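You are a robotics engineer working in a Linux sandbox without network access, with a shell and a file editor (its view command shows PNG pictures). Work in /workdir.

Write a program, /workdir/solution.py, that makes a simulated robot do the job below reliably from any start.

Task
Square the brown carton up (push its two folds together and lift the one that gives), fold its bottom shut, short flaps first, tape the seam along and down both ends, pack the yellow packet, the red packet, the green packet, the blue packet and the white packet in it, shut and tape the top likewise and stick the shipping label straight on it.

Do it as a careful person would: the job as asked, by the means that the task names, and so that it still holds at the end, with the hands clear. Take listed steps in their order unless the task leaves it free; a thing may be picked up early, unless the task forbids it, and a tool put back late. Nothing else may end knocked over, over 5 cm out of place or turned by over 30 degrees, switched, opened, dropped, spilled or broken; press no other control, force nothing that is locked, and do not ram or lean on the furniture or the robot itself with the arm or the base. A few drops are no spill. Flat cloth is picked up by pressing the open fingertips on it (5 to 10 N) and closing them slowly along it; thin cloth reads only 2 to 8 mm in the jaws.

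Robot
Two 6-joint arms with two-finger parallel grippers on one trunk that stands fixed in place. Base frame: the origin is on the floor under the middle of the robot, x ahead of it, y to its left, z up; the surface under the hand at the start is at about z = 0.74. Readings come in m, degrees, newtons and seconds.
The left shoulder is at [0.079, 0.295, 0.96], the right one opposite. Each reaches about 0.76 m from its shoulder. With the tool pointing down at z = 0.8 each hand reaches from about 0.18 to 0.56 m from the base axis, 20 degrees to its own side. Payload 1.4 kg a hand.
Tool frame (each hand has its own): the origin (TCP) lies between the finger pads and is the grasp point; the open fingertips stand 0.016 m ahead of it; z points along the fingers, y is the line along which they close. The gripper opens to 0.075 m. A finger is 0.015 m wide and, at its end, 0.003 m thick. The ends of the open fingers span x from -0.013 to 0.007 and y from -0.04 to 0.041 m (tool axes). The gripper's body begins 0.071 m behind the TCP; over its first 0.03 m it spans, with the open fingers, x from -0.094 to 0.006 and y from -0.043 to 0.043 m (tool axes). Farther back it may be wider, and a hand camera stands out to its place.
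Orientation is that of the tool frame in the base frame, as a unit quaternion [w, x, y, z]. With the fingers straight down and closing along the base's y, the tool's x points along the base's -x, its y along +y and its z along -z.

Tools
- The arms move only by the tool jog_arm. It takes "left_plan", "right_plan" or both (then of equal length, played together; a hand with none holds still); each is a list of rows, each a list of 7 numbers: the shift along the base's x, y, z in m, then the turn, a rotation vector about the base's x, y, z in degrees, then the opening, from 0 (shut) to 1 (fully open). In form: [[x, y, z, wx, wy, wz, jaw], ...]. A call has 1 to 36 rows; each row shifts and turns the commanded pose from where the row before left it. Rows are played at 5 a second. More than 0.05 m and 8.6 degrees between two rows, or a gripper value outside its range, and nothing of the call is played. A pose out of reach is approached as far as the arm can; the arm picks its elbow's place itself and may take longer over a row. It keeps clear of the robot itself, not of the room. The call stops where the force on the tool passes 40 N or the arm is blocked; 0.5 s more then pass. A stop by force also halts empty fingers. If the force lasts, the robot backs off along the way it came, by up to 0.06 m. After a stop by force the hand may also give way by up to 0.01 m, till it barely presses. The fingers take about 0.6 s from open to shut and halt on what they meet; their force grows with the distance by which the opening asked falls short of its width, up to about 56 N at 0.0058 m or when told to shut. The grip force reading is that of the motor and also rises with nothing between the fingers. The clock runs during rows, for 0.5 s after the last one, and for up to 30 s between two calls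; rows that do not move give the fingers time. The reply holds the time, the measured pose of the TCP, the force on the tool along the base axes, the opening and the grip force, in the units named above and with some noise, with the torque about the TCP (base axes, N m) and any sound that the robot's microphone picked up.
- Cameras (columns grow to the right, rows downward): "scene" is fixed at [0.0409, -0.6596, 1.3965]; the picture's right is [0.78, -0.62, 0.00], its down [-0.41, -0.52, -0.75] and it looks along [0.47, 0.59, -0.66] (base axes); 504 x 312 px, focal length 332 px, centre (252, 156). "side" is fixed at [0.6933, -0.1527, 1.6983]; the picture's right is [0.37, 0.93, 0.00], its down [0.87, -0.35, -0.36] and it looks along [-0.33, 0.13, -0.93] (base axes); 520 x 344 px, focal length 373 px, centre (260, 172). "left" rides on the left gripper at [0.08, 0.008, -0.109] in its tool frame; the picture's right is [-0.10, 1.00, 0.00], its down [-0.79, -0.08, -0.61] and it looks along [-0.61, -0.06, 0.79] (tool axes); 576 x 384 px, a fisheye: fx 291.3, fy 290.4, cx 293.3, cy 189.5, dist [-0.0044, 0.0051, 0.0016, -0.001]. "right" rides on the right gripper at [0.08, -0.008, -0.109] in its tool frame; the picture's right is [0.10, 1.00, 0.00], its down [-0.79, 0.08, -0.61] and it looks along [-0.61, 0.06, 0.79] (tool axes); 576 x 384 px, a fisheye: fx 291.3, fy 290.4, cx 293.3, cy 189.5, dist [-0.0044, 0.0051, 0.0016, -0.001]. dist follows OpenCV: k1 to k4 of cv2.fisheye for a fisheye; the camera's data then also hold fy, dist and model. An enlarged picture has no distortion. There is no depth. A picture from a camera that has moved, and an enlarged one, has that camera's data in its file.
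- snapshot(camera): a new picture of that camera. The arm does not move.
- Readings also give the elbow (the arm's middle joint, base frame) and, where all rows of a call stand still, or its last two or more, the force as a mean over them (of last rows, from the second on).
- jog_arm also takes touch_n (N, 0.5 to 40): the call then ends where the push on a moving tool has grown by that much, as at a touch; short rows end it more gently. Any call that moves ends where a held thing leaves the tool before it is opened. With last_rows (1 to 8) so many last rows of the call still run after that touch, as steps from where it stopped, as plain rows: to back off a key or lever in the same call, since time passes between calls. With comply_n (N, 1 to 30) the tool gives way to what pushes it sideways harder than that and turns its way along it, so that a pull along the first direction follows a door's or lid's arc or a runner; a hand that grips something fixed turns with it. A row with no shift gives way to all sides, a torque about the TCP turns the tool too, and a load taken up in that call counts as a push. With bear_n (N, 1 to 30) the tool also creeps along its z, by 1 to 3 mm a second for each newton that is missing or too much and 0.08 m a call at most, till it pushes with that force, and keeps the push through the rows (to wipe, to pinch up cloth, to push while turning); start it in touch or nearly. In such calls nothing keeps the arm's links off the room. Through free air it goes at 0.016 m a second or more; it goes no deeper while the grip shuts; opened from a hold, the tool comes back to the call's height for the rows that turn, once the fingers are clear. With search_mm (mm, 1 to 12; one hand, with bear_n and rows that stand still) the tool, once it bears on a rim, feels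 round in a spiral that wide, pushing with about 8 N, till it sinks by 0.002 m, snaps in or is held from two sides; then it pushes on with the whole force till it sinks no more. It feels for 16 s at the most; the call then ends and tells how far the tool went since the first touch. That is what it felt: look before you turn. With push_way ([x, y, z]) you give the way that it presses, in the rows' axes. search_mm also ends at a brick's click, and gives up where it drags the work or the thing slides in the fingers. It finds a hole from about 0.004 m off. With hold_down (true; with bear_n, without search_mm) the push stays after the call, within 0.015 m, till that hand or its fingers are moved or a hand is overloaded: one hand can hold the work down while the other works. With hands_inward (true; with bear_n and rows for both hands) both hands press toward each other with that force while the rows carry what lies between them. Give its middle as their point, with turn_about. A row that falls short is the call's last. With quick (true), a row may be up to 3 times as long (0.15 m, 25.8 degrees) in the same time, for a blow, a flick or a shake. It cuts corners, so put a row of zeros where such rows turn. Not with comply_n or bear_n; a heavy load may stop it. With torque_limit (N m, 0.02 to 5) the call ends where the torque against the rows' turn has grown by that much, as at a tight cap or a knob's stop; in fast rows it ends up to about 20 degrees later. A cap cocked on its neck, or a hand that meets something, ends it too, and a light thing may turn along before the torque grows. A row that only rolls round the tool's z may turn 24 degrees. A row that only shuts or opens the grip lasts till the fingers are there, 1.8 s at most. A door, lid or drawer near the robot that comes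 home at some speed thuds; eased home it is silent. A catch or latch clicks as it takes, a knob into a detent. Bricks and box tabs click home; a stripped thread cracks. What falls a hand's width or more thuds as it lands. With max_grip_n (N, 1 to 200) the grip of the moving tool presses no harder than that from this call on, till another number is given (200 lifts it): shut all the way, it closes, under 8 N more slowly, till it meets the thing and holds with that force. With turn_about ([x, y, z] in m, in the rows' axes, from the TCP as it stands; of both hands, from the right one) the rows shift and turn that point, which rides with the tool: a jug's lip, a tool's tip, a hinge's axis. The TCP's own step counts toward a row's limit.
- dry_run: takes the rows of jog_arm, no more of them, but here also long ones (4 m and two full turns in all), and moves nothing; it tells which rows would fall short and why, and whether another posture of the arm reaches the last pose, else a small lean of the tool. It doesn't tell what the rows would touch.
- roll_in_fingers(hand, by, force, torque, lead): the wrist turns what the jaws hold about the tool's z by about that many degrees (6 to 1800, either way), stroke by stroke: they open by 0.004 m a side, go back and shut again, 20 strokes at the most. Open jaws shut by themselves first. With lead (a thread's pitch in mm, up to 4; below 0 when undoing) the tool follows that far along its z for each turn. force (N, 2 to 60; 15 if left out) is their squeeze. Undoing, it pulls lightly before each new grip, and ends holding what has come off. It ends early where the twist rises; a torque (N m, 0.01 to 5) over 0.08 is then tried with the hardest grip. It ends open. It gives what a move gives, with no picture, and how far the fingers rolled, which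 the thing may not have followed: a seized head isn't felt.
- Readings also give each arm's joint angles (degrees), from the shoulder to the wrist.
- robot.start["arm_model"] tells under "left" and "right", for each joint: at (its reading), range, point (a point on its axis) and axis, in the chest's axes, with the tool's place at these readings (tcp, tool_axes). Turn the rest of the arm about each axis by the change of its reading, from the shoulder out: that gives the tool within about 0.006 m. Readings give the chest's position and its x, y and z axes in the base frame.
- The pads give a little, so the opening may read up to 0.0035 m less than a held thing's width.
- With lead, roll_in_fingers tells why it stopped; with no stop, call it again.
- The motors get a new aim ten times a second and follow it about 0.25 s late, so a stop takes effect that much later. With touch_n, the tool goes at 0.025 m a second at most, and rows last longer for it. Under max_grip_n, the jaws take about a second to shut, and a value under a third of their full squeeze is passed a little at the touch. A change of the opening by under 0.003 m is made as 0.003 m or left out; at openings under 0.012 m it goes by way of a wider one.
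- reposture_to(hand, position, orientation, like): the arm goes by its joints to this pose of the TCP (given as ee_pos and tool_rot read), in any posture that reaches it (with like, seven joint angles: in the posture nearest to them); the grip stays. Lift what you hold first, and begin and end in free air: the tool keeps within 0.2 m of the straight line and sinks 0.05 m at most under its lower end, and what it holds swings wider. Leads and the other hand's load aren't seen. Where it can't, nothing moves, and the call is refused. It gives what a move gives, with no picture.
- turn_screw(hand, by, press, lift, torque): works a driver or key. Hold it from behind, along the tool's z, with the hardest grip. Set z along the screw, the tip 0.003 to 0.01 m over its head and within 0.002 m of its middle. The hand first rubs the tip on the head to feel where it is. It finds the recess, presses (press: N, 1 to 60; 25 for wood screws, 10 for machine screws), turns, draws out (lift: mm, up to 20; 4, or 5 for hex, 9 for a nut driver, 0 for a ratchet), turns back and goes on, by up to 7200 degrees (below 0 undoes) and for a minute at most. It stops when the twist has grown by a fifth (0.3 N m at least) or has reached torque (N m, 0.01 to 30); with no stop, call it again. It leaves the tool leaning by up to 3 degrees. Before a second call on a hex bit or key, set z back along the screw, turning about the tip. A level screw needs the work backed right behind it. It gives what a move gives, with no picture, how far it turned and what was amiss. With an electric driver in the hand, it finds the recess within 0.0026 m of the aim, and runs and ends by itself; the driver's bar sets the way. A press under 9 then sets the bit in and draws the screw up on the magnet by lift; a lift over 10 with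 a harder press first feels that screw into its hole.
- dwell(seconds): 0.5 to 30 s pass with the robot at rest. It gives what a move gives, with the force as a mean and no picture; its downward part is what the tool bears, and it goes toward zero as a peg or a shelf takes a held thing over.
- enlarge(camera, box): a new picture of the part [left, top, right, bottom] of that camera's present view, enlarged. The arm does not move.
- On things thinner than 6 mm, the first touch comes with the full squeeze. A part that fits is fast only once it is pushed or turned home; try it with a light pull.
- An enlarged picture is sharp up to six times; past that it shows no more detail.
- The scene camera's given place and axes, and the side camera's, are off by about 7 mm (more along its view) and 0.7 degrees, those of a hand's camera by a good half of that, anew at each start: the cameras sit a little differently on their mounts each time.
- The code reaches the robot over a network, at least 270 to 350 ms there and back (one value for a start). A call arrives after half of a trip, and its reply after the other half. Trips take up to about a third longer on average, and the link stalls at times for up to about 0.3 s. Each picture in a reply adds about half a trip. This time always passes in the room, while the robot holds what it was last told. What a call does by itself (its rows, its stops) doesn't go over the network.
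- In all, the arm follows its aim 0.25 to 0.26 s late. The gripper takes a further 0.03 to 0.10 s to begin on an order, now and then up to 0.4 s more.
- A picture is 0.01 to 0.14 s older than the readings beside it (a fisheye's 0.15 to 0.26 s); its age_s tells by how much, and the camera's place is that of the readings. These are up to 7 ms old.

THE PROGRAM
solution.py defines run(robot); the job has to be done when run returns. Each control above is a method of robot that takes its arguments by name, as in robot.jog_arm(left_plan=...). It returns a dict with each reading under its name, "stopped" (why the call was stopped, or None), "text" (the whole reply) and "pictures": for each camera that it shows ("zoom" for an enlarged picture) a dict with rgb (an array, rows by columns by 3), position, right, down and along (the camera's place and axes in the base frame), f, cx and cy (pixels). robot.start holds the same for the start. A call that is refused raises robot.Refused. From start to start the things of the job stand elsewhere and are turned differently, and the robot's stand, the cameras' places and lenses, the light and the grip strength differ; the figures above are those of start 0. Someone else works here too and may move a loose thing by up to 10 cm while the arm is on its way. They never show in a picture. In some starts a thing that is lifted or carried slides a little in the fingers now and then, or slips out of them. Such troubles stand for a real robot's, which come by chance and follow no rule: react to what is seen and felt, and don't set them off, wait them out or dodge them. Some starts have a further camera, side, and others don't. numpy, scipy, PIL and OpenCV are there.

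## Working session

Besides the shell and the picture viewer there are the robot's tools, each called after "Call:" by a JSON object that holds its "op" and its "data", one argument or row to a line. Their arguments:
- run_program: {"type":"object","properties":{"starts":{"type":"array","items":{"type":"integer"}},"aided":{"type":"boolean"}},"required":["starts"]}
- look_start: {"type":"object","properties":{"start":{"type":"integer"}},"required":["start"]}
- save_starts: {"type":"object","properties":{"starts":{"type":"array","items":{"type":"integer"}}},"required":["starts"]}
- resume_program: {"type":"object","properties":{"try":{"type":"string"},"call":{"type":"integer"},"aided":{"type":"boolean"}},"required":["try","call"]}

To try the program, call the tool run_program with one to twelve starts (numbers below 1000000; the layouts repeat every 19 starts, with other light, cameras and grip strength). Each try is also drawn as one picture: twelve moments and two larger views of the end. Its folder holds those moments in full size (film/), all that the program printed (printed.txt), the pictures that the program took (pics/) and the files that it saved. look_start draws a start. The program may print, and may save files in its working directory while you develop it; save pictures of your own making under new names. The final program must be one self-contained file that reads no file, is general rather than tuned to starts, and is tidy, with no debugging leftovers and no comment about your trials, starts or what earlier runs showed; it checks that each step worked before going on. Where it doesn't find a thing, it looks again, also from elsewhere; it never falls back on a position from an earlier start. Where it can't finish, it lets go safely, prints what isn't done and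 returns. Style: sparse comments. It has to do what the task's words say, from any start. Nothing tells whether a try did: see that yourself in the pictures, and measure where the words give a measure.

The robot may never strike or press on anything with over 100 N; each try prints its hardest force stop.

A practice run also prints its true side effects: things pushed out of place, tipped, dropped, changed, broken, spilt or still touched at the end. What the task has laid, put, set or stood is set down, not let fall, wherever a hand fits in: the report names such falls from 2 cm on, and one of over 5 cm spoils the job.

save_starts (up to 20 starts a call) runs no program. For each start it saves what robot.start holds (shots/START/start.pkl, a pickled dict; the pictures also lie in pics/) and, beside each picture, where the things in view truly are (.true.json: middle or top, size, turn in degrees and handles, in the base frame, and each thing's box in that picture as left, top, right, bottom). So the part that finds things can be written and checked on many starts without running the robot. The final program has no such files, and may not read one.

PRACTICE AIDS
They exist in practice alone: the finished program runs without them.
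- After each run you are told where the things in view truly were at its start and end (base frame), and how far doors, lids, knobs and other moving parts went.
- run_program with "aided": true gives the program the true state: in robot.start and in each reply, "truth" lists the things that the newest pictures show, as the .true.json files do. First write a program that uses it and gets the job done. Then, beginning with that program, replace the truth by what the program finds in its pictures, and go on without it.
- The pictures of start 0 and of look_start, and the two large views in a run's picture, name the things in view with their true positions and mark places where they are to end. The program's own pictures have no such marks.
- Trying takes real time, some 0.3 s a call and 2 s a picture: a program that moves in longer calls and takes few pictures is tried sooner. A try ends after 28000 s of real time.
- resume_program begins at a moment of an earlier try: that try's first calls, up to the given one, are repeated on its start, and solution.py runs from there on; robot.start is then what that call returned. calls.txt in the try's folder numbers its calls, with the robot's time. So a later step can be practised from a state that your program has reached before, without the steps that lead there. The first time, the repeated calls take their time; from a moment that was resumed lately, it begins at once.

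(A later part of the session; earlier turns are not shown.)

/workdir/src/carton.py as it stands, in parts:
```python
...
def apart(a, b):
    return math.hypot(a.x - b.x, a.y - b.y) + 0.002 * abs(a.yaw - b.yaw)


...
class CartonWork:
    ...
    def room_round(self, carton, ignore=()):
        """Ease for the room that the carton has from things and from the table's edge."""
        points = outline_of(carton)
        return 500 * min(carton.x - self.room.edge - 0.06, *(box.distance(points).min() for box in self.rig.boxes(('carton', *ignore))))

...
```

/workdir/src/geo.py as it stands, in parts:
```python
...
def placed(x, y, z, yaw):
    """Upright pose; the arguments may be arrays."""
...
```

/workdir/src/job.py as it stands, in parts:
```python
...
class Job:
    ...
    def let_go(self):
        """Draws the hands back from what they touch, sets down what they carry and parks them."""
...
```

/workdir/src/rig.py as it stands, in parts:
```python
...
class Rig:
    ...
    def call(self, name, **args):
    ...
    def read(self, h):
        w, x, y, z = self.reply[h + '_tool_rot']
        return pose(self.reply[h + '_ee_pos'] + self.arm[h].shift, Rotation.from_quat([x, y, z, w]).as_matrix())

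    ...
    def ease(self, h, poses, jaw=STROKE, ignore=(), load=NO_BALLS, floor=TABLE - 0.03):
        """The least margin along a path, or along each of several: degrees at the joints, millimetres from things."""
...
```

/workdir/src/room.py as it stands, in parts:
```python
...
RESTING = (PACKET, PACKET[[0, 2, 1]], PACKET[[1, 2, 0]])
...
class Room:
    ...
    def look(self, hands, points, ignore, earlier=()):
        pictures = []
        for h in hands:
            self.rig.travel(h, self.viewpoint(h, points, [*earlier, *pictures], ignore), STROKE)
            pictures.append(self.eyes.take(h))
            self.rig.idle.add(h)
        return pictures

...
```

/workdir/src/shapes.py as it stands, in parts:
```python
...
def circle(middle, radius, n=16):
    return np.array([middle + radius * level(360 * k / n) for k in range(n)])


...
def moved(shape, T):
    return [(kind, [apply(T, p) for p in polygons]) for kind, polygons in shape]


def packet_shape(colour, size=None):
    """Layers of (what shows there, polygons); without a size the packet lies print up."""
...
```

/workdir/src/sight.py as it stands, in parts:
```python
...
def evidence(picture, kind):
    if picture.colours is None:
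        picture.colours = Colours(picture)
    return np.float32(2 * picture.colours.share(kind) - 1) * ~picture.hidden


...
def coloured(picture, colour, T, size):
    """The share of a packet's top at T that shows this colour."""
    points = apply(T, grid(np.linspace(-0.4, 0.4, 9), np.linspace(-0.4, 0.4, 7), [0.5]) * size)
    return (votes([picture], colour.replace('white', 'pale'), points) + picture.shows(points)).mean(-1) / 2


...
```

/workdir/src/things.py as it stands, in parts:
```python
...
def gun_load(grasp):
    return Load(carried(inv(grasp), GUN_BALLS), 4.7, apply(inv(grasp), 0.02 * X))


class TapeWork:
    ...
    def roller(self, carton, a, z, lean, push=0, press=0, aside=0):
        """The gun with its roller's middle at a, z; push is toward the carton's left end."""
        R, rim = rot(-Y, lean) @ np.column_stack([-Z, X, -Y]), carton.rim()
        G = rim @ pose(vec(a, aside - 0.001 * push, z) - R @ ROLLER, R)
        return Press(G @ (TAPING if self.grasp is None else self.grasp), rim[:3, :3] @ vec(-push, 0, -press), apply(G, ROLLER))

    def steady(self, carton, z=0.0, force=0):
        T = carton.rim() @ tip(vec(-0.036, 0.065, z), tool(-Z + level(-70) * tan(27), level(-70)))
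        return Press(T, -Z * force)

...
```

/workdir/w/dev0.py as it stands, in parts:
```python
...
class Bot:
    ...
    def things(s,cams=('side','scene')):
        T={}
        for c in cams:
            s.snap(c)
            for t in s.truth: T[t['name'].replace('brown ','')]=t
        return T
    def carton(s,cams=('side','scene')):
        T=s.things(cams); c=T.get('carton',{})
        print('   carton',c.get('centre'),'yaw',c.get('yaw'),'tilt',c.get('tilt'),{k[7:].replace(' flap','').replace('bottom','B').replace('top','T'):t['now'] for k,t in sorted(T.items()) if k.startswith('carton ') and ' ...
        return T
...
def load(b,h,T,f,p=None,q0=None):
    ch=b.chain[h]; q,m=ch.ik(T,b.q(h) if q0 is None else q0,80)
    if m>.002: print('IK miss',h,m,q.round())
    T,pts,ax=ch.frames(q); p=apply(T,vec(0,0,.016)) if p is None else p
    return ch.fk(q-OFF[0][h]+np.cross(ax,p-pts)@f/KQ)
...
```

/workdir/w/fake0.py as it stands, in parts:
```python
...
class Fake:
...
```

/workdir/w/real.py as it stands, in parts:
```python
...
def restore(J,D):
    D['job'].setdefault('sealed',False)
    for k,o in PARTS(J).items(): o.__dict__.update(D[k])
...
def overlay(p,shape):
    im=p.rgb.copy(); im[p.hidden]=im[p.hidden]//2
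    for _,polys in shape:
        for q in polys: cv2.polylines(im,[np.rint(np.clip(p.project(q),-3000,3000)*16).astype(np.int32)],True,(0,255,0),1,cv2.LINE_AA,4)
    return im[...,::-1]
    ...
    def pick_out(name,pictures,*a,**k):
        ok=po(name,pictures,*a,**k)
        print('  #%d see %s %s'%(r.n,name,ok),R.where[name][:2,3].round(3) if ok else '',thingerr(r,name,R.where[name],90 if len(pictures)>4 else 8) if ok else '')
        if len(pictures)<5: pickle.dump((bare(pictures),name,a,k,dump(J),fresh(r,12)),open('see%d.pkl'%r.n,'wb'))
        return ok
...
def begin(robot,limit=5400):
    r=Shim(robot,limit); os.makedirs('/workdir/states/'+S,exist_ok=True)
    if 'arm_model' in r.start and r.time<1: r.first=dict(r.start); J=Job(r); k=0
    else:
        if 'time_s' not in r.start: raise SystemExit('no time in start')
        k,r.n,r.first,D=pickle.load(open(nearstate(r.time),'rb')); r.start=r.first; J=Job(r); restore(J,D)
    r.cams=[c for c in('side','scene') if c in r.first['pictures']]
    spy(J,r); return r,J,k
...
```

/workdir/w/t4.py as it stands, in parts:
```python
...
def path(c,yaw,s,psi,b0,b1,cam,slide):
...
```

View /tmp/v.jpg

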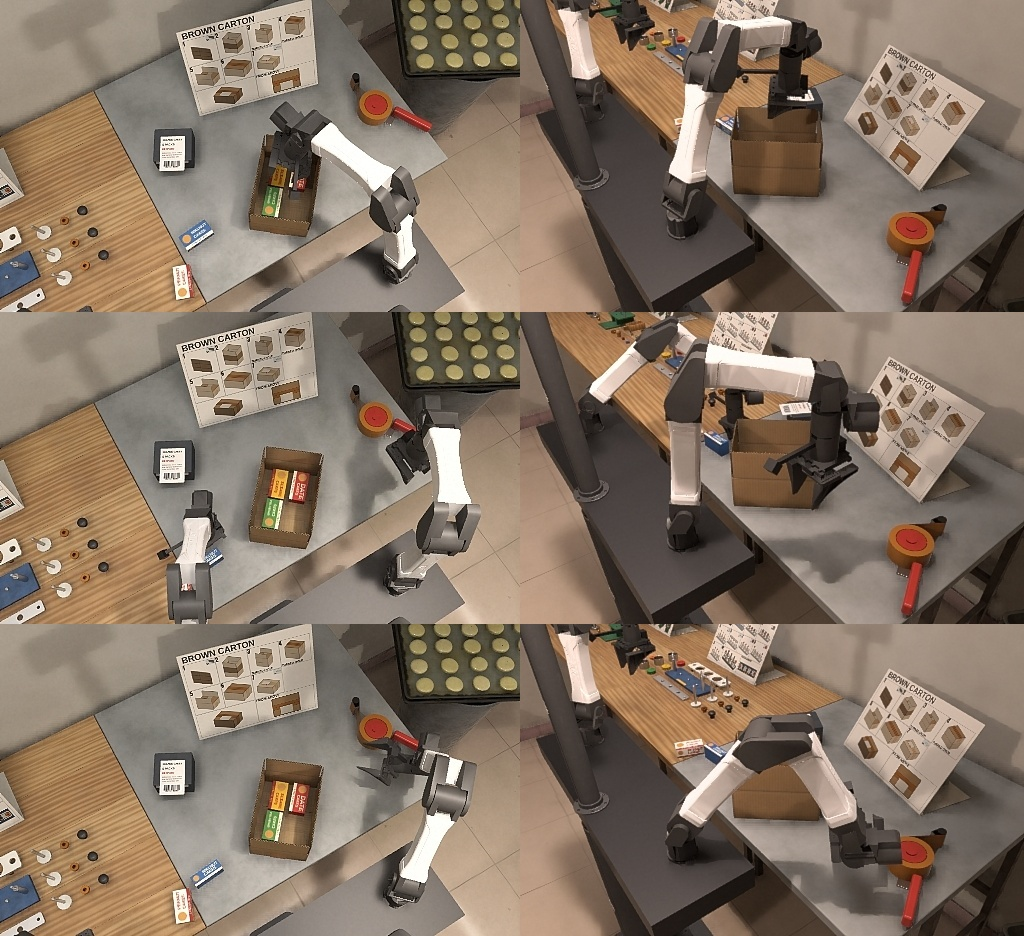

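```bash
cd /workdir; ls states/62 states/64 | tr '\n' ' '; cat src/sight.py; grep -n "def packet_shape" -A14 src/shapes.py; grep -n "def hover" -A4 src/geo.py; cat w/t110.py; cat > solution.py <<'E'
import sys; sys.path.insert(0,'/workdir/w')
from real import *
def run(robot):
    r,J,k=begin(robot); rig,room,P=J.rig,J.room,J.packets
    D=pickle.load(open('/workdir/runs/114_start62/see651.pkl','rb'))[4]; restore(J,D)
    rig.call('dwell',seconds=.5); rig.jaw['left']=0; rig.sent['left']=rig.read('left'); rig.unsure['left']=True
    J.let_go()
    pics=room.look(['left']*3,circle(room.where['blue'][:3,3],.12,8),ignore=['blue'])
    print(room.pick_out('blue',pics,None,True))
E
```

```text
states/62: 174.9.pkl 198.7.pkl  states/64: 184.1.pkl 205.9.pkl from shapes import *

# ---------------------------------------------------------------- finding things

TINTS = {'card': (57, 15, 0.28, 1.5), 'red': (3, 24, 0.5, 3), 'yellow': (80, 10, 0.55, 3), 'green': (135, 35, 0.32, 3),
         'blue': (-138, 35, 0.3, 3), 'disc': (61, 9, 0.52, 0.92), 'tape': (64, 12, 0.68, 3),
         'orange': (48, 28, 0.17, 3), 'handle': (2, 20, 0.28, 3)}


def ramp(value, middle, width):
    return np.clip((value - middle) / width + 0.5, 0, 1)


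class Colours:
    """How well each pixel of a picture goes with each kind of surface, from 0 to 1."""

    def __init__(self, picture):
        dim = max(110 - picture.grey.mean(), 0)
        rgb = (cv2.GaussianBlur(np.float32(picture.rgb), (0, 0), 0.1 + dim / 70) + np.float32(4 + dim / 8)) / np.float32(picture.grey + dim / 8)
        a, b = np.log(rgb[..., 0] / rgb[..., 1]), np.log(rgb[..., 1] / rgb[..., 2])
        self.hue, self.strength, self.light = np.degrees(np.arctan2(b, a)), np.hypot(a, b), rgb.mean(-1)
        plain = np.float32((self.strength < 0.09) & (self.light > 0.45) & (self.light < 1.25) | (self.share('card') > 0.5) & (self.light > 0.7))
        wide = [cv2.blur(cv2.blur(m * ~picture.hidden, (41, 41)), (41, 41)) for m in (plain * self.light, plain)]
        around = (wide[0] + 0.02) / (wide[1] + 0.02)
        headroom = np.float32(255 / picture.grey.mean()) / around - 1
        self.lighter = (self.light / around - 1) / np.clip(headroom / 0.4, 0.3, 1)

    def share(self, kind):
        if kind in TINTS:
            hue, span, least, most = TINTS[kind]
            return (ramp(-np.abs(wrap(self.hue - hue)), -span, 6) * ramp(self.strength, least, 0.12)
                    * ramp(-self.strength, -most, 0.1) * ramp(self.light, 0.16, 0.06))
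        if kind == 'table':
            return ramp(-self.strength, -0.13, 0.06) * ramp(self.light, 0.45, 0.1) * ramp(-self.light, -1.35, 0.15)
        if kind == 'pale':
            return ramp(-self.strength, -0.25, 0.1)
        if kind == 'lit':
            return ramp(self.light, 0.68, 0.1)
        if kind == 'white':
            return ramp(self.lighter, 0.2, 0.12) * ramp(-self.strength, -0.3, 0.12)
        if kind == 'paper':
            return cv2.morphologyEx(self.share('white'), cv2.MORPH_CLOSE, np.ones((5, 5)))
        if kind == 'feeder':
            dark = ramp(-self.light, -0.8, 0.2) * ramp(-self.strength, -0.3, 0.1)
            return cv2.morphologyEx(np.maximum(dark, self.share('white')), cv2.MORPH_CLOSE, np.ones((5, 5)))
        if kind == 'roll':
            return np.minimum((self.share('tape') + self.share('orange')) / 2 + self.share('handle'), 1)
        colour, face = kind.split()
        parts = [colour, 'disc', 'red' if colour in ('yellow', 'white') else 'white']
        own = np.minimum(sum(map(self.share, parts)), 1)
        return cv2.morphologyEx(own, cv2.MORPH_CLOSE, np.ones((3, 3) if face == 'top' else (7, 7)))


def evidence(picture, kind):
    if picture.colours is None:
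        picture.colours = Colours(picture)
    return np.float32(2 * picture.colours.share(kind) - 1) * ~picture.hidden


def paint(mask, picture, polygons, corner=0):
    uv = np.clip(picture.project(np.vstack(polygons)) - corner, -3000, 3000)
    for part in np.split(np.rint(uv * 16).astype(np.int32), np.cumsum([len(p) for p in polygons[:-1]], dtype=int)):
        cv2.fillPoly(mask, [part], 1, shift=4)
    return mask


class Window:
    """The part of a picture round a shape; polygons that are given as unknown speak neither for nor against it."""

    def __init__(self, picture, shape, reach, unknown):
        points = np.vstack([p for _, polygons in shape for p in polygons])
        uv, border = picture.project(points), 12 + 300 * reach / norm(points - picture.T[:3, 3]).min()
        self.picture = picture
        self.lo = np.clip(uv.min(0) - border, 0, (picture.w - 1, picture.h - 1)).astype(int)
        hi = np.clip(uv.max(0) + border, self.lo + 1, (picture.w, picture.h)).astype(int)
        part = np.s_[self.lo[1]:hi[1], self.lo[0]:hi[0]]
        self.known = np.float32(~picture.hidden[part])
        if unknown:
            self.known *= 1 - paint(np.zeros_like(self.known), picture, unknown, self.lo)
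        self.maps = [evidence(picture, kind)[part] * self.known for kind, _ in shape]

    def masks(self, shape):
        return [paint(np.zeros_like(self.known), self.picture, polygons, self.lo) for _, polygons in shape]

    def score(self, shape):
        return sum(np.vdot(mask, m) for mask, m in zip(self.masks(shape), self.maps))

    def tally(self, shape):
        """For each layer: evidence and pixels along the inside of its outline, and along the outside."""
        out = []
        for mask, m in zip(self.masks(shape), self.maps):
            outside = cv2.dilate(mask, np.ones((13, 13))) - cv2.dilate(mask, np.ones((3, 3)))
            inside = cv2.erode(mask, np.ones((3, 3))) - cv2.erode(mask, np.ones((13, 13)))
            out.append([np.vdot(zone, values) for zone in (inside, outside) for values in (m, self.known)])
        return np.array(out)


def fit(pictures, shape_at, start, steps, unknown=()):
    """The numbers near start for which shape_at(numbers) fits the pictures best, and how well (-1 to 1)."""
    start, steps = np.array(start, float), np.array(steps, float)
    windows = [Window(p, shape_at(start), 3 * steps[0], unknown) for p in pictures]
    x = np.zeros(len(start))

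    def cost(x):
        shape = shape_at(start + x * steps)
        return 3 * x @ x - sum(w.score(shape) for w in windows)

    for size in (1, -0.3):
        simplex = x + size * np.vstack([0 * x, np.eye(len(x))])
        x = minimize(cost, x, method='Nelder-Mead',
                     options=dict(initial_simplex=simplex, xatol=0.03, fatol=1e9, maxfev=50 * len(x))).x
    tally = sum(w.tally(shape_at(start + x * steps)) for w in windows)
    inside, outside = tally[:, 0] / (tally[:, 1] + 30), tally[:, 2] / (tally[:, 3] + 30)
    return start + x * steps, float(np.mean(inside - outside) / 2)


SEARCH_CORNER, SEARCH_SHAPE, SEARCH_RES = vec(0.06, -0.82, 0), (220, 332), 0.004


def fused(pictures, kind, z):
    """The evidence of all pictures, laid on the level at height z."""
    total, count = np.zeros(SEARCH_SHAPE, np.float32), np.full(SEARCH_SHAPE, 0.3, np.float32)
    for p in pictures:
        flat, seen = p.from_above(evidence(p, kind), SEARCH_CORNER + Z * z, SEARCH_SHAPE, SEARCH_RES)
        cells = SEARCH_CORNER[:2] + np.moveaxis(np.indices(SEARCH_SHAPE), 0, -1) * SEARCH_RES
        weight = seen * np.clip(2 - 0.8 * norm(cells - p.T[:2, 3]) / max(p.T[2, 3] - z, 0.01), 0, 1)
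        total += flat * weight
        count += weight
    return total / count


def search(pictures, shape, z, yaws, count, allowed):
    """The likeliest (x, y, yaw) of a shape whose origin is at height z, anywhere on the table."""
    half = int(max(norm(np.vstack(polygons)[:, :2]).max() for _, polygons in shape) / SEARCH_RES) + 5
    maps, scores = [fused(pictures, kind, z + polygons[0][:, 2].mean()) for kind, polygons in shape], []
    for yaw in yaws:
        scores.append(0)
        for (_, polygons), m in zip(moved(shape, placed(0, 0, 0, yaw)), maps):
            mask = np.zeros((2 * half + 1,) * 2, np.float32)
            for p in polygons:
                cv2.fillPoly(mask, [np.rint((p[:, 1::-1] / SEARCH_RES + half) * 16).astype(np.int32)], 1, shift=4)
            ring = cv2.dilate(mask, np.ones((7, 7))) - mask
            scores[-1] += cv2.filter2D(m, -1, mask / mask.sum() - 0.5 * ring / ring.sum(), borderType=cv2.BORDER_CONSTANT)
    cells = SEARCH_CORNER[:2, None, None] + np.indices(SEARCH_SHAPE) * SEARCH_RES
    scores, found = np.where(allowed(*cells), scores, -9), []
    for _ in range(count):
        k, r, c = np.unravel_index(scores.argmax(), scores.shape)
        found.append(vec(*SEARCH_CORNER[:2] + vec(r, c) * SEARCH_RES, yaws[k]))
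        scores[:, max(r - 10, 0):r + 10, max(c - 10, 0):c + 10] = -9
    return found


def leaflet_among(pictures, places):
    """The pose at which the leaning sheet is most plainly lighter inside its rim than outside."""
    rims = [apply(places @ LEAFLET_SLOPE, traced(rectangle(-d, 0.297 + d, -0.21 - d, 0.21 + d, 0), 6)) for d in (-0.012, 0.012)]
    score = np.zeros(len(places))
    for p in pictures:
        if p.shows(rims[0].mean(0)).mean() > 0.2:
            light = np.where(p.hidden, np.nan, np.log(cv2.blur(p.rgb[..., 0], (3, 3)) + np.float32(8)))
            inner, outer = map(p.project, rims)
            step = np.clip(p.sample(light, inner) - p.sample(light, outer), -0.15, 0.15)
            score += np.nansum(step * (p.inside(inner) & p.inside(outer)), -1)
    return places[score.argmax()]


def votes(pictures, kind, points):
    """For each point, how far the pictures speak for this kind of surface there."""
    return sum(p.shows(points) * p.sample(evidence(p, kind), p.project(points)) for p in pictures)


def coloured(picture, colour, T, size):
    """The share of a packet's top at T that shows this colour."""
    points = apply(T, grid(np.linspace(-0.4, 0.4, 9), np.linspace(-0.4, 0.4, 7), [0.5]) * size)
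    return (votes([picture], colour.replace('white', 'pale'), points) + picture.shows(points)).mean(-1) / 2


def print_at(picture, points):
    """The fine pattern that a picture shows at these points, as a unit vector."""
    light = np.log(np.float32(picture.rgb) + 10)
    fine = cv2.GaussianBlur(light, (0, 0), 2) - cv2.GaussianBlur(light, (0, 0), 7)
    values = picture.sample(fine, picture.project(points))
    return unit((values - values.mean(-2, keepdims=True)).reshape(*points.shape[:-2], -1))


def colour_of(pictures, T, size):
    return max(COLOURS, key=lambda colour: sum(coloured(p, colour, T, size) for p in pictures))


def best_views(pictures, shape, count):
    points = np.vstack([polygons[0] for _, polygons in shape])
    worth = [np.mean(p.shows(points) * (p.T[2, 3] - points[:, 2]) / norm(points - p.T[:3, 3]) ** 2) for p in pictures]
    return [pictures[k] for k in np.argsort(worth)[::-1][:count] if worth[k] > 0.2 * max(worth)]
44:def packet_shape(colour, size=None):
45-    """Layers of (what shows there, polygons); without a size the packet lies print up."""
46-    body = block(PACKET if size is None else size)
47-    layers = [(colour + ' top', body[:1])] + ([] if colour == 'white' else [(colour + ' side', body)])
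48-    if size is None:
49-        stripe = traced(rectangle(-0.0475, 0.0475, -0.025, -0.014, 0.017), 3)
50-        layers += [('red' if colour in ('yellow', 'white') else 'white', [stripe]),
51-                   ('disc', [circle(vec(-0.03, 0.006, 0.017), 0.013)])]
52-    return layers
53-
54-
55-@dataclass(frozen=True)
56-class Carton:
57-    """Lying, its upper end faces the robot. The angles are those of the upper end's flaps."""
58-    x: float
121:def hover(T, d=0.08):
122-    return shifted(T, d * unit(Z - T[..., :3, 2]))
123-
124-
125-def tool(z, x):
from sim import *
import real,json,glob,re
def state(d,step):
    t=float(re.search(r'== step %d .* t(\d+)'%step,open(d+'/log.txt').read()).group(1)); S=d.split('start')[1]
    f=min(glob.glob('/workdir/states/%s/*.pkl'%S),key=lambda f:abs(float(f.split('/')[-1][:-4])-t)); k,n,first,D=pickle.load(open(f,'rb'))
    F=Fake(0); F.start=first; J=Job(F); real.restore(J,D); return J
def picfiles(d):
    calls=[int(l.split()[0]) for l in open(d+'/calls.txt') if 'snapshot' in l]
    fs=sorted((f for f in glob.glob(d+'/pics/*.json') if not f.split('/')[-1].startswith('000') and 'true' not in f),key=lambda f:int(f.split('/')[-1].split('_')[0]))
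    return dict(zip(calls,fs))
def pic(J,d,n,opening=.058):
    F=picfiles(d); n=max(k for k in F if k<=n and F[k].split('_')[-1][:-5] in HANDS); f=F[n]
    h=f.split('_')[-1][:-5]; j=json.load(open(f)); j['rgb']=cv2.imread(f[:-4]+'png')[...,::-1]
    p=Picture(h,j); E=J.room.eyes; a=J.rig.arm[h]; p.state={h:(a.ik(shifted(p.T@inv(E.drawn[h]),a.shift))[0],opening,NO_BALLS)}; E.locate(p); return p
if __name__=='__main__':
  ims=[]
  for S in (19,20,21,22,23,30,33,34,35,36):
    d='/workdir/runs/103_start%d'%S; log=open(d+'/log.txt').read(); J=state(d,13); row=[]
    ends=[int(re.search(r'== step %d .* call (\d+)'%k,log).group(1))-1 if '== step %d '%k in log else int(re.search(r'not seen in the carton.*call (\d+)',log).group(1)) for k in range(10,15)]
    P=[pic(J,d,n) for n in ends]
    for k,c in enumerate(COLOURS):
        place=J.packets.slot(c)[0]; place=J.room.carton.at(place[2,3])@inv(J.room.carton.at(0))@placed(*place[:2,3],0,J.room.carton.yaw); 
        place=placed(*J.packets.slot(c)[0][:2,3],FLOOR+.017+.034*(c=='white'),J.room.carton.yaw)
        pts=apply(place,grid(np.linspace(-.4,.4,9),np.linspace(-.4,.4,7),[.5])*PACKET)
        v=[votes([p],c.replace('white','pale'),pts).mean() for p in (P[k],P[k-1] if k else P[k])]; row.append('%s %.2f/%.2f'%(c[0],*v))
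    print(S,*row)
    if S in(23,33,19): ims.append(np.vstack([real.overlay(P[4],moved(packet_shape('white')[:1],place))[:300,130:450],np.dstack([np.uint8(127+127*evidence(P[4],'white top'))]*3)[:300,130:450]]))
  cv2.imwrite('/tmp/a.jpg',np.hstack(ims))
```

Call:
{"op": "resume_program", "data": {
  "try": "114_start62",
  "call": 653,
  "aided": true
}}

```text
start 62: the program ran to its end; ended at 1228 s after 25 calls; force stops 0; side effects: none; picture: runs/115_start62/film.png
truly, at the start (base frame, m): brown carton middle [0.415, -0.193, 0.742], turned -93.0 degrees; yellow packet middle [0.315, 0.009, 0.757], turned 111.0 degrees; brown carton inside top [0.371, -0.191, 0.828], turned -93.0 degrees; red packet middle [0.354, 0.14, 0.757], turned 165.0 degrees; green packet middle [0.471, 0.009, 0.757], turned 63.0 degrees; blue packet middle [0.453, 0.129, 0.757], turned -85.0 degrees; white packet middle [0.639, -0.169, 0.757], turned -111.0 degrees; shipping label middle [0.706, 0.071, 0.815], turned -119.0 degrees; brown carton left bottom flap middle [0.327, -0.153, 0.749], turned to 0.0 degrees (shut 90.0, open 0.0); brown carton front bottom flap middle [0.321, -0.188, 0.742], turned to 0.0 degrees (shut 90.0, open 0.0); brown carton left wall middle [0.417, -0.158, 0.749], turned to 2.0 degrees (shut 90.0, open 0.0); brown carton left top flap middle [0.507, -0.163, 0.749], turned to 0.0 degrees (shut 90.0, open 0.0); brown carton back bottom flap middle [0.312, -0.357, 0.752], turned to 0.0 degrees (shut 90.0, open 0.0); brown carton front top flap middle [0.509, -0.199, 0.742], turned to 0.0 degrees (shut 90.0, open 0.0); black pommel middle [0.543, 0.398, 0.754], turned 180.0 degrees; guide bush middle [0.543, 0.46, 0.749],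 turned -90.0 degrees
truly, at the end (base frame, m): brown carton middle [0.483, -0.103, 0.792], turned -41.0 degrees; yellow packet middle [0.497, -0.189, 0.764], turned 139.0 degrees; brown carton inside top [0.426, -0.168, 0.748], turned -41.0 degrees; red packet middle [0.457, -0.241, 0.764], turned 138.0 degrees; green packet middle [0.422, -0.122, 0.764], turned -41.0 degrees; blue packet middle [0.396, 0.122, 0.765], turned -85.0 degrees; white packet middle [0.349, 0.227, 0.757], turned -20.0 degrees; shipping label middle [0.706, 0.071, 0.815], turned -119.0 degrees; brown carton left top flap middle [0.337, -0.091, 0.882], turned to 1.2 degrees (shut 90.0, open 0.0); brown carton front top flap middle [0.483, -0.103, 0.886], turned to 1.0 degrees (shut 90.0, open 0.0); brown carton left wall middle [0.336, -0.09, 0.792], turned to 87.8 degrees (shut 90.0, open 0.0); brown carton back top flap middle [0.374, -0.237, 0.886], turned to 0.9 degrees (shut 90.0, open 0.0); brown carton left bottom flap middle [0.37, -0.117, 0.746], turned to 89.9 degrees (shut 90.0, open 0.0); brown carton front bottom flap middle [0.455, -0.135, 0.742], turned to 90.1 degrees (shut 90.0, open 0.0); brown carton back wall middle [0.374, -0.238, 0.792], turned to 92.2 degrees (shut 90.0, open 0.0); brown carton back bottom flap middle [0.402, -0.205, 0.742], turned to 90.1 degrees (shut 90.0, open 0.0)
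truly, parts that move: brown carton left bottom flap turns from 90 (shut) to 0 (open) degrees: 0 at the start, 0 to 118.9 on the way, 89.9 at the end; brown carton front bottom flap turns from 90 (shut) to 0 (open) degrees: 0 at the start, -0.7 to 90.3 on the way, 90.1 at the end; brown carton left wall turns from 90 (shut) to 0 (open) degrees: 2 at the start, 2 to 135 on the way, 87.8 at the end; brown carton left top flap turns from 90 (shut) to 0 (open) degrees: 0 at the start, 0 to 2.6 on the way, 1.2 at the end; brown carton back bottom flap turns from 90 (shut) to 0 (open) degrees: 0 at the start, -8.1 to 90.3 on the way, 90.1 at the end; brown carton front top flap turns from 90 (shut) to 0 (open) degrees: 0 at the start, -8.2 to 6.8 on the way, 1 at the end; brown carton right bottom flap turns from 90 (shut) to 0 (open) degrees: -0 at the start, -0 to 119.1 on the way, 89.9 at the end; brown carton back wall turns from 90 (shut) to 0 (open) degrees: 178 at the start, 45 to 178 on the way, 92.2 at the end
```

```bash
cd /workdir; ls runs/115_start62; cat runs/115_start62/log.txt | cut -c1-200; for d in runs/114_*; do echo $d $(ls $d/*.pkl | wc -l) $(ls states/${d#*start} | wc -l); done; cat > w/t130.py <<'E'
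from t110 import *
import room as roomm
f=sorted(glob.glob('/workdir/runs/115_start62/see*.pkl'))[-1]
pics,name,a,k,D,T=pickle.load(open(f,'rb'))
F=Fake(0); F.start=pickle.load(open('/workdir/states/62/174.9.pkl','rb'))[2]; J=Job(F); real.restore(J,D); R=J.room
f0=roomm.fit
def ff(*a,**k):
    v=f0(*a,**k); print('   fit',np.round(a[2],3),'->',v[0].round(3),'%.2f'%v[1],len(a[0])); return v
roomm.fit=ff
print(R.pick_out('blue',pics,None,True))
t=T['blue packet']; P=placed(*t['centre'],t['yaw']); sh=moved(packet_shape('blue',RESTING[1]),P)
print(f0(pics,lambda v:moved(packet_shape('blue',RESTING[1]),placed(v[0],v[1],.765,v[2])),(*t['centre'][:2],t['yaw']),(.006,.006,4)),[(c,[round(float(coloured(p,c,P,RESTING[1])),2) for p in pics]) for c in COLOURS])
ims=[np.vstack([real.overlay(p,sh)]+[np.dstack([np.uint8(127+127*evidence(p,k))]*3) for k in('blue top',)]) for p in pics]
cv2.imwrite('/tmp/v.jpg',np.hstack(ims))
E
cd w; timeout 300 python3 t130.py
```

```text
calls.txt
film
film.png
log.txt
pics
printed.txt
see156.pkl
solution.py
state /workdir/states/62/198.7.pkl 1195.7
  #156 see blue True [0.397 0.117] err[ 1 -5 -8] dyaw-0.5 tilt90
True
runs/114_start57 20 3
runs/114_start58 17 10
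runs/114_start59 19 3
runs/114_start60 20 3
runs/114_start62 13 2
runs/114_start63 23 4
runs/114_start64 14 2
runs/114_start65 20 3
runs/114_start66 16 3
runs/114_start68 21 3
runs/114_start72 21 4
runs/114_start73 20 3
   fit [ 0.396  0.12  90.   ] -> [ 0.397  0.117 94.534] 0.54 3
   fit [  0.392   0.12  100.   ] -> [ 0.397  0.12  95.131] 0.70 3
   fit [0.312 0.04  0.   ] -> [0.275 0.014 2.775] 0.24 2
   fit [ 0.668  0.104 60.   ] -> [ 0.715  0.078 69.677] 0.32 2
True
(array([  0.3965,   0.12  , -85.0436]), 0.7008811235427856) [('yellow', [0.0, 0.0, 0.0]), ('red', [0.0, 0.0, 0.0]), ('green', [0.0, 0.0, 0.0]), ('blue', [0.39, 0.33, 0.35]), ('white', [0.49, 0.51, 0.51])]
```

View /tmp/v.jpg

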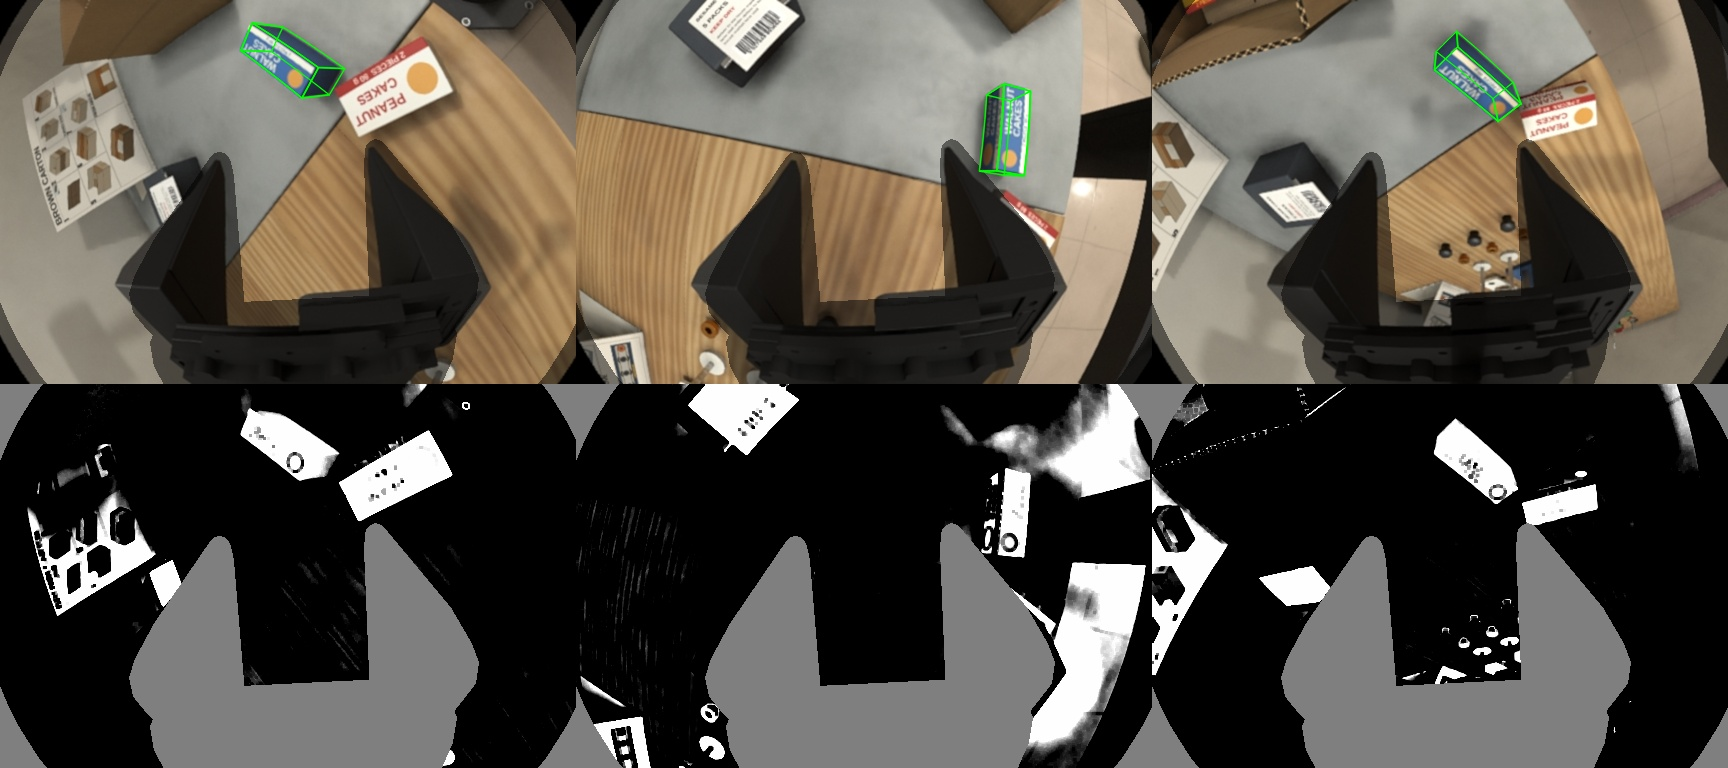

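```bash
cd /workdir; ls runs/114_start64/*.pkl runs/114_start65/*.pkl runs/114_start73/*.pkl| tr '\n' ' '; cat > w/t131.py <<'E'
from t110 import *
def load(S,f):
    X_=pickle.load(open('/workdir/runs/114_start%d/%s'%(S,f),'rb')); D=X_[4]
    F=Fake(0); F.start=pickle.load(open(sorted(glob.glob('/workdir/states/%d/*.pkl'%S))[0],'rb'))[2]; J=Job(F); real.restore(J,D); return J
if __name__=='__main__':
    J=load(64,'see671.pkl'); R=J.room; rig=J.rig; rig.things.pop('white',None); tp=J.tape
    print(J.spot,R.where['label'][:3,3],R.where['gun'][:3,3],rig.things['leaflet'][0].T[:3,3])
    c0=replace(R.carton,ends=60)
    for x,y,yaw in((.442,-.175,-41),(.427,-.175,-47),(.42,-.16,-45),(.405,-.16,-45),(.405,-.18,-40),(.39,-.16,-40),(.42,-.18,-40),(.42,-.18,-45),(.405,-.18,-45),(.39,-.18,-40)):
        c=replace(c0,x=x,y=y,yaw=yaw); path=[tp.roller(c,*row) for row in sum(STROKES.values(),[])[::2]]
        q,m=rig.arm['right'].ik(np.array([p.T for p in path]))
        print(x,y,yaw,'apart %.3f'%apart(c,J.spot),'joint %.1f'%m.min(),'right %.1f'%rig.ease('right',path,.022,['carton','gun',*COLOURS],gun_load(TAPING).balls),'noleaf %.1f'%rig.ease('right',path,.022,['carton','gun','leaflet',*COLOURS],gun_load(TAPING).balls),'steady %.1f'%rig.ease('left',[tp.steady(c)],0,['carton']),'fold %.1f'%J.carton.ease(c),'round %.1f'%J.carton.room_round(c))
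E
cd w; python3 t131.py; cd ..; ./lc 114_start65 "step 15" 60 180 | grep -v roller | grep -v sight
```

```text
runs/114_start64/fit300.pkl runs/114_start64/see130.pkl runs/114_start64/see152.pkl runs/114_start64/see327.pkl runs/114_start64/see449.pkl runs/114_start64/see485.pkl runs/114_start64/see525.pkl runs/114_start64/see545.pkl runs/114_start64/see572.pkl runs/114_start64/see593.pkl runs/114_start64/see614.pkl runs/114_start64/see629.pkl runs/114_start64/see656.pkl runs/114_start64/see671.pkl runs/114_start65/fit1041.pkl runs/114_start65/fit284.pkl runs/114_start65/fit390.pkl runs/114_start65/fit810.pkl runs/114_start65/see1053.pkl runs/114_start65/see112.pkl runs/114_start65/see1207.pkl runs/114_start65/see135.pkl runs/114_start65/see305.pkl runs/114_start65/see402.pkl runs/114_start65/see550.pkl runs/114_start65/see577.pkl runs/114_start65/see604.pkl runs/114_start65/see637.pkl runs/114_start65/see664.pkl runs/114_start65/see685.pkl runs/114_start65/see700.pkl runs/114_start65/see721.pkl runs/114_start65/see748.pkl runs/114_start65/see831.pkl runs/114_start73/fit359.pkl runs/114_start73/fit900.pkl runs/114_start73/see1056.pkl runs/114_start73/see140.pkl runs/114_start73/see163.pkl runs/114_start73/see392.pkl runs/114_start73/see526.pkl runs/114_start73/see547.pkl runs/114_start73/see594.pkl runs/114_start73/see621.pkl runs/114_start73/see648.pkl runs/114_start73/see663.pkl runs/114_start73/see686.pkl runs/114_start73/see713.pkl runs/114_start73/see740.pkl runs/114_start73/see761.pkl runs/114_start73/see782.pkl runs/114_start73/see809.pkl runs/114_start73/see830.pkl runs/114_start73/see921.pkl Carton(x=0.435, y=np.float64(-0.175), yaw=-41, shear=0, standing=True, floored=False, near=0, far=0, ends=0) [0.5303 0.0403 0.815 ] [ 0.3027 -0.5693  0.769 ] [ 0.6926 -0.2818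  0.8474]
0.442 -0.175 -41 apart 0.007 joint 12.3 right -2.5 noleaf 12.3 steady 5.1 fold 7.1 round -2.5
0.427 -0.175 -47 apart 0.020 joint 16.4 right 16.4 noleaf 16.4 steady -7.5 fold 7.4 round 3.9
0.42 -0.16 -45 apart 0.029 joint 16.5 right 16.5 noleaf 16.5 steady 16.7 fold 3.7 round 7.8
0.405 -0.16 -45 apart 0.042 joint 15.2 right 13.1 noleaf 13.1 steady 18.5 fold 1.5 round 14.6
0.405 -0.18 -40 apart 0.032 joint 7.6 right 7.6 noleaf 7.6 steady 10.2 fold -3.5 round 13.3
0.39 -0.16 -40 apart 0.049 joint 10.0 right 8.1 noleaf 8.1 steady 11.2 fold -2.2 round 22.0
0.42 -0.18 -40 apart 0.018 joint 8.6 right 8.6 noleaf 8.6 steady 11.3 fold 3.3 round 6.7
0.42 -0.18 -45 apart 0.024 joint 13.2 right 13.2 noleaf 13.2 steady 5.8 fold 6.1 round 6.5
0.405 -0.18 -45 apart 0.038 joint 11.8 right 11.8 noleaf 11.8 steady 16.4 fold 2.5 round 13.1
0.39 -0.18 -40 apart 0.047 joint 6.9 right 6.9 noleaf 6.9 steady 9.0 fold -18.6 round 20.5
== step 15 taping the top call 828 t1614
 #831 see gun True [ 0.397 -0.484] err[ 2 -2 0] dyaw0.0
 weight 3.08
 >> 1670s ['heard: snap']
 >> 1768s ['heard: snap']
!! TROUBLE taping the top : the tape does not take on the left end ['seal:82', 'tape:413', 'require:27'] call 901
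 t1792 l p[ 0.488 -0.078 0.903] e[ 3. 0. -2.] er0.7 F[ 5.2 -3.2 -1. ] o0.0000 g28 q[ 31 55 51 62 65 100]
 t1792 r p[ 0.376 -0.522 0.861] e[-1. -5. 6.] er1.1 F[-0.4 0. -1.7] o0.0547 g0 q[-44 24 106 46 82 107]
 #917 fit True q0.88 (0.464 -0.183 -44 sh0 SF e90 n88 f88) err[ 4 -6 1] dyaw1.2 bT=90 fT=90 lT=90 rT=90
 #929 fit True q0.81 (0.465 -0.183 -45 sh0 SF e90 n88 f88) err[ 5 -6 1] dyaw0.5 bT=90 fT=90 lT=90 rT=90
 #947 fit True q0.86 (0.462 -0.165 -40 sh0 SF e90 n88 f88) err[ 3 -4 1] dyaw-0.6 bT=90 fT=90 lT=90 rT=90
 #965 fit True q0.83 (0.460 -0.163 -40 sh0 SF e90 n88 f88) err[ 3 -5 1] dyaw0.2 bT=90 fT=90 lT=90 rT=90
 #983 fit True q0.87 (0.461 -0.161 -41 sh0 SF e90 n88 f88) err[ 4 -5 1] dyaw-0.6 bT=90 fT=90 lT=90 rT=90
 #1001 fit True q0.81 (0.461 -0.161 -39 sh0 SF e90 n88 f88) err[ 4 -4 1] dyaw-0.1 bT=90 fT=90 lT=90 rT=90
!! TROUBLE taping the top : the carton is in no place to tape it ['seal:81', 'fold:73', 'place_for:270'] call 1001
 t1970 l p[ 0.419 -0.075 0.957] e[1. 1. 1.] er0.9 F[-2.8 2.3 1.4] o0.0749 g0 q[ 36 18 113 2 70 104]
 t1970 r p[ 0.458 -0.226 0.993] e[-1. -3. 5.] er1.0 F[8. 1.7 1.9] o0.0749 g0 q[ 19 29 67 74 100 -43]
 #1017 fit True q0.83 (0.459 -0.161 -39 sh0 SF e90 n89 f89) err[ 2 -5 1] dyaw-0.2 bT=90 fT=90 lT=90 rT=90
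 #1029 fit True q0.85 (0.462 -0.162 -38 sh0 SF e90 n89 f89) err[ 4 -6 1] dyaw1.2 bT=90 fT=90 lT=90 rT=90
 #1041 fit True q0.92 (0.463 -0.161 -39 sh0 SF e90 n90 f89) err[ 5 -4 1] dyaw0.3 bT=90 fT=90 lT=90 rT=90
 #1050 fit True q0.77 (0.457 -0.158 -39 sh0 SF e90 n90 f90) err[ 0 -1 1] dyaw-0.3 bT=90 fT=90 lT=90 rT=90
 #1053 see gun True [ 0.399 -0.488] err[ 2 -2 0] dyaw0.1
 weight 2.82
 >> 2100s ['heard: snap']
 >> 2157s ['heard: snap, rip']
 >> 2193s ['heard: rip, rip, snap, rip']
 >> 2199s ['heard: snap, rip, snap']
```

```bash
cd /workdir; grep -E "roller|sight|weight|step 6|step 15|TROUBLE|seam" runs/114_start65/log.txt | cut -c1-150 | sed 's/  */ /g'; echo; for d in runs/114_*; do echo ${d#*start} $(grep -E "roller (corner|left end|wide)|weight" $d/log.txt | sed -E 's/ +roller //; s/ F\[.*//; s/ side.*//; s/left end/LE/; s/corner/C/; s/ +weight/| W/; s/lean/l/; s/rip,? ?/r/g; s/snap,? ?/S/g'); done
```

```text
== step 6 taping the bottom call 302 t570
 sight droop 0.2 shift [0.6 0. 3.3]
 weight 3.39
 sight droop 1.3 shift [1.9 0. 3.3]
 roller right end [rip rip, rip] a136 w-0 z19 lean-3 side-0 yaw0 F[-8. -3. -9.] tq[ 0.01 -0.09 0.03] o0.0220
 roller right half [rip, rip, rip, rip] a-19 w-6 z11 lean-1 side1 yaw1 F[4. 2. 5.] tq[-0.07 0.2 0.07] o0.0220
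 sight droop -0.2 shift [0.9 0. 3.3]
 roller left half [rip, rip, rip, rip] a-148 w-4 z3 lean48 side1 yaw1 F[ 4. -4. -7.] tq[-0.11 0.26 0.07] o0.0220
 roller corner [] a-150 w-2 z-13 lean48 side1 yaw1 F[1. 0. 0.] tq[-0.13 0.29 0.09] o0.0220
 roller left end [rip] a-122 w-4 z-56 lean50 side1 yaw-3 F[-4. -1. 1.] tq[-0.1 0.69 -0.01] o0.0220
 roller cut [snap] a-174 w2 z-39 lean30 side-0 yaw1 F[ 4. -2. -8.] tq[0.11 0.26 0.04] o0.0220
 roller away [] a98 w-4 z64 lean0 side0 yaw-1 F[ -5. -2. -10.] tq[ 0.02 -0.06 -0.05] o0.0220
!! TROUBLE taping the bottom : the tape does not take on the left end ['seal:82', 'tape:413', 'require:27'] call 350
 sight droop 0.2 shift [-3.2 0. 0.9]
 weight 3.49
 sight droop 2.3 shift [-0.8 0. 0.9]
 roller right end [rip rip] a137 w-3 z21 lean-3 side-0 yaw0 F[-8. -3. -9.] tq[ 0.06 -0.07 0.04] o0.0220
 roller right half [rip, rip, rip] a-16 w-6 z12 lean-1 side1 yaw1 F[3. 2. 5.] tq[0.08 0.16 0.06] o0.0220
 sight droop 1.3 shift [-1.1 0. 0.9]
 roller left half [rip, rip, rip, rip, rip] a-147 w-6 z4 lean47 side1 yaw1 F[ 5. -4. -6.] tq[-0.08 0.24 0.06] o0.0220
 roller corner [] a-150 w-5 z-12 lean47 side1 yaw0 F[1. 0. 0.] tq[-0.08 0.27 0.07] o0.0220
 roller left end [rip, rip] a-123 w1 z-56 lean49 side0 yaw-3 F[-6. -1. -1.] tq[-0.05 0.82 -0.13] o0.0220
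 roller cut [snap] a-174 w6 z-36 lean30 side-0 yaw1 F[ 4. -4. -8.] tq[0.14 0.26 0.06] o0.0220
 roller away [] a101 w-4 z65 lean0 side0 yaw-1 F[ -7. -3. -10.] tq[ 0.1 -0.08 -0.07] o0.0220
 seam True 2
== step 15 taping the top call 828 t1614
 sight droop 0.1 shift [0.2 0. 3.1]
 weight 3.08
 sight droop 1.3 shift [1.2 0. 3.1]
 roller right end [rip rip] a137 w-2 z18 lean-4 side0 yaw0 F[-0. 0. -9.] tq[ 0.11 -0.08 0.06] o0.0220
 roller right half [snap] a-22 w-11 z9 lean-2 side2 yaw1 F[5. 3. 3.] tq[-0.06 0.17 0.09] o0.0220
 roller ready [] a179 w-4 z42 lean-3 side0 yaw-1 F[-10. -4. -6.] tq[ 0.04 0.01 -0.08] o0.0220
 sight droop 1.2 shift [1.6 0. 3.1]
 roller right end [] a136 w-13 z19 lean-4 side0 yaw0 F[ 0. 0. -9.] tq[ 0.07 -0.04 0.08] o0.0220
 roller ready [] a174 w-7 z39 lean-4 side1 yaw-1 F[-9. -4. -6.] tq[ 0.01 0.11 -0.09] o0.0220
 sight droop 0.7 shift [1.6 0. 3.1]
 roller right end [rip, rip rip, rip] a135 w5 z20 lean-4 side0 yaw-0 F[ 0. 1. -9.] tq[ 0.09 -0.05 0.02] o0.0220
 roller right half [rip, rip, rip] a-23 w-5 z9 lean-2 side2 yaw0 F[5. 3. 3.] tq[-0.09 0.23 0.08] o0.0220
 sight droop -1.2 shift [-0. 0. 3.1]
 roller left half [rip, rip, rip, rip] a-148 w-0 z4 lean47 side2 yaw1 F[ 4. -6. -3.] tq[-0.1 0.29 0.04] o0.0220
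 roller corner [] a-151 w2 z-13 lean47 side1 yaw1 F[ 2. -0. 1.] tq[-0.11 0.26 0.06] o0.0220
 roller left end [rip] a-132 w11 z-57 lean47 side1 yaw-2 F[-8. -1. 2.] tq[-0.22 0.99 -0.1 ] o0.0220
 roller cut [snap] a-175 w12 z-37 lean29 side0 yaw0 F[ 1. -0. -10.] tq[0.2 0.28 0.06] o0.0220
 roller away [] a101 w-6 z65 lean0 side0 yaw-1 F[-6. -4. -8.] tq[ 0.09 -0.07 -0.06] o0.0220
!! TROUBLE taping the top : the tape does not take on the left end ['seal:82', 'tape:413', 'require:27'] call 901
!! TROUBLE taping the top : the carton is in no place to tape it ['seal:81', 'fold:73', 'place_for:270'] call 1001
 sight droop 0.1 shift [-2.6 0. 2.6]
 weight 2.82
 sight droop 1.6 shift [-2. 0. 2.6]
 roller right end [rip, rip rip] a134 w-5 z23 lean-4 side-0 yaw0 F[-0. 0. -8.] tq[0.09 0.03 0.1 ] o0.0220
 roller right half [snap] a-25 w-19 z10 lean-3 side3 yaw0 F[6. 4. 1.] tq[0.02 0.2 0.1 ] o0.0220
 roller ready [] a180 w-7 z46 lean-4 side0 yaw-1 F[-12. -4. -6.] tq[ 0. 0.01 -0.1 ] o0.0220
 sight droop 2.0 shift [-1.1 0. 2.6]
 roller right end [] a138 w-14 z23 lean-4 side0 yaw0 F[-0. 1. -9.] tq[ 0.14 -0.06 0.06] o0.0220
 roller ready [] a179 w-6 z48 lean-4 side0 yaw-1 F[-12. -5. -8.] tq[ 0.02 0.03 -0.11] o0.0220
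 sight droop 0.5 shift [-2.5 0. 2.6]
 roller right end [rip, rip rip] a138 w4 z23 lean-4 side0 yaw0 F[ -1. 0. -10.] tq[ 0.13 -0.03 0.09] o0.0220
 roller right half [snap, rip] a-23 w-10 z9 lean-3 side3 yaw0 F[ 6. 3. -1.] tq[0.11 0.08 0.06] o0.0220
 sight droop 0.3 shift [-2. 0. 2.6]
 roller left half [rip, rip, rip, rip] a-142 w-3 z7 lean47 side2 yaw1 F[ 4. -5. -4.] tq[-0.1 0.32 0.06] o0.0220
 roller corner [] a-144 w-0 z-10 lean47 side2 yaw1 F[ 1. -1. 1.] tq[-0.12 0.29 0.05] o0.0220
 roller left end [rip, rip, snap, rip] a-126 w-2 z-55 lean47 side1 yaw-1 F[-7. -1. 1.] tq[-0.22 1.04 -0.11] o0.0220
 roller cut [snap, rip, snap] a-168 w-3 z-34 lean30 side1 yaw1 F[ 2. 1. -10.] tq[0.15 0.23 0.05] o0.0220
 roller away [] a109 w-6 z71 lean0 side0 yaw-2 F[-8. -3. -7.] tq[ 0.04 -0.07 -0.04] o0.0220
 seam True 2

57 | W 4.23 C [] a-150 w-1 z-16 l48 LE [rr] a-126 w1 z-59 l49 | W 3.68 C [] a-151 w-4 z-18 l47 LE [rrSr] a-132 w-2 z-64 l48
58 | W 4.30 C [] a-145 w-2 z-15 l48 LE [rr] a-124 w1 z-59 l49 | W 3.03 C [] a-146 w-4 z-19 l48 LE [rrSr] a-128 w0 z-64 l48
59 | W 5.12 C [] a-145 w-1 z-14 l48 LE [rr] a-124 w-1 z-60 l48 | W 3.97 C [] a-148 w-5 z-19 l47 LE [rrSr] a-128 w-4 z-65 l48
60 | W 3.78 C [] a-146 w-2 z-14 l48 LE [rr] a-124 w1 z-58 l48 | W 4.97 C [r] a-142 w-1 z-15 l48 LE [rSr] a-126 w4 z-63 l47
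62 | W 3.68 C [] a-146 w-3 z-15 l48 LE [rr] a-122 w-3 z-57 l49
63 | W 4.06 C [] a-143 w-0 z-12 l48 LE [rr] a-123 w2 z-58 l49 | W 4.00 C [] a-150 w-2 z-18 l48 LE [rrSr] a-127 w-3 z-63 l48
64 | W 4.31 C [] a-148 w-0 z-14 l48 LE [rr] a-123 w0 z-56 l49
65 | W 3.39 C [] a-150 w-2 z-13 l48 LE [r] a-122 w-4 z-56 l50 | W 3.49 C [] a-150 w-5 z-12 l47 LE [rr] a-123 w1 z-56 l49 | W 3.08 C [] a-151 w2 z-13 l47 LE [r] a-132 w11 z-57 l47 | W 2.82 C [] a-144 w-0 z-10 l47 LE [rrSr] a-126 w-2 z-55 l47
66 | W 3.39 C [] a-148 w-3 z-14 l48 LE [rr] a-123 w-2 z-56 l49 | W 3.91 C [] a-149 w-7 z-15 l48 LE [rrSr] a-131 w-3 z-62 l48
68 | W 4.24 C [] a-150 w-2 z-14 l47 LE [rr] a-125 w-3 z-56 l49 | W 4.22 C [] a-151 w-1 z-16 l47 LE [rrSr] a-129 w1 z-59 l48
72 | W 4.23 C [] a-147 w1 z-14 l48 LE [rr] a-124 w0 z-59 l49 | W 5.02 C [] a-144 w0 z-15 l48 LE [rrSr] a-128 w6 z-61 l47
73 | W 3.89 C [] a-150 w-4 z-17 l48 LE [rr] a-125 w-4 z-59 l49 | W 4.64 C [] a-149 w-2 z-15 l48 LE [rrSr] a-130 w-1 z-60 l48
```

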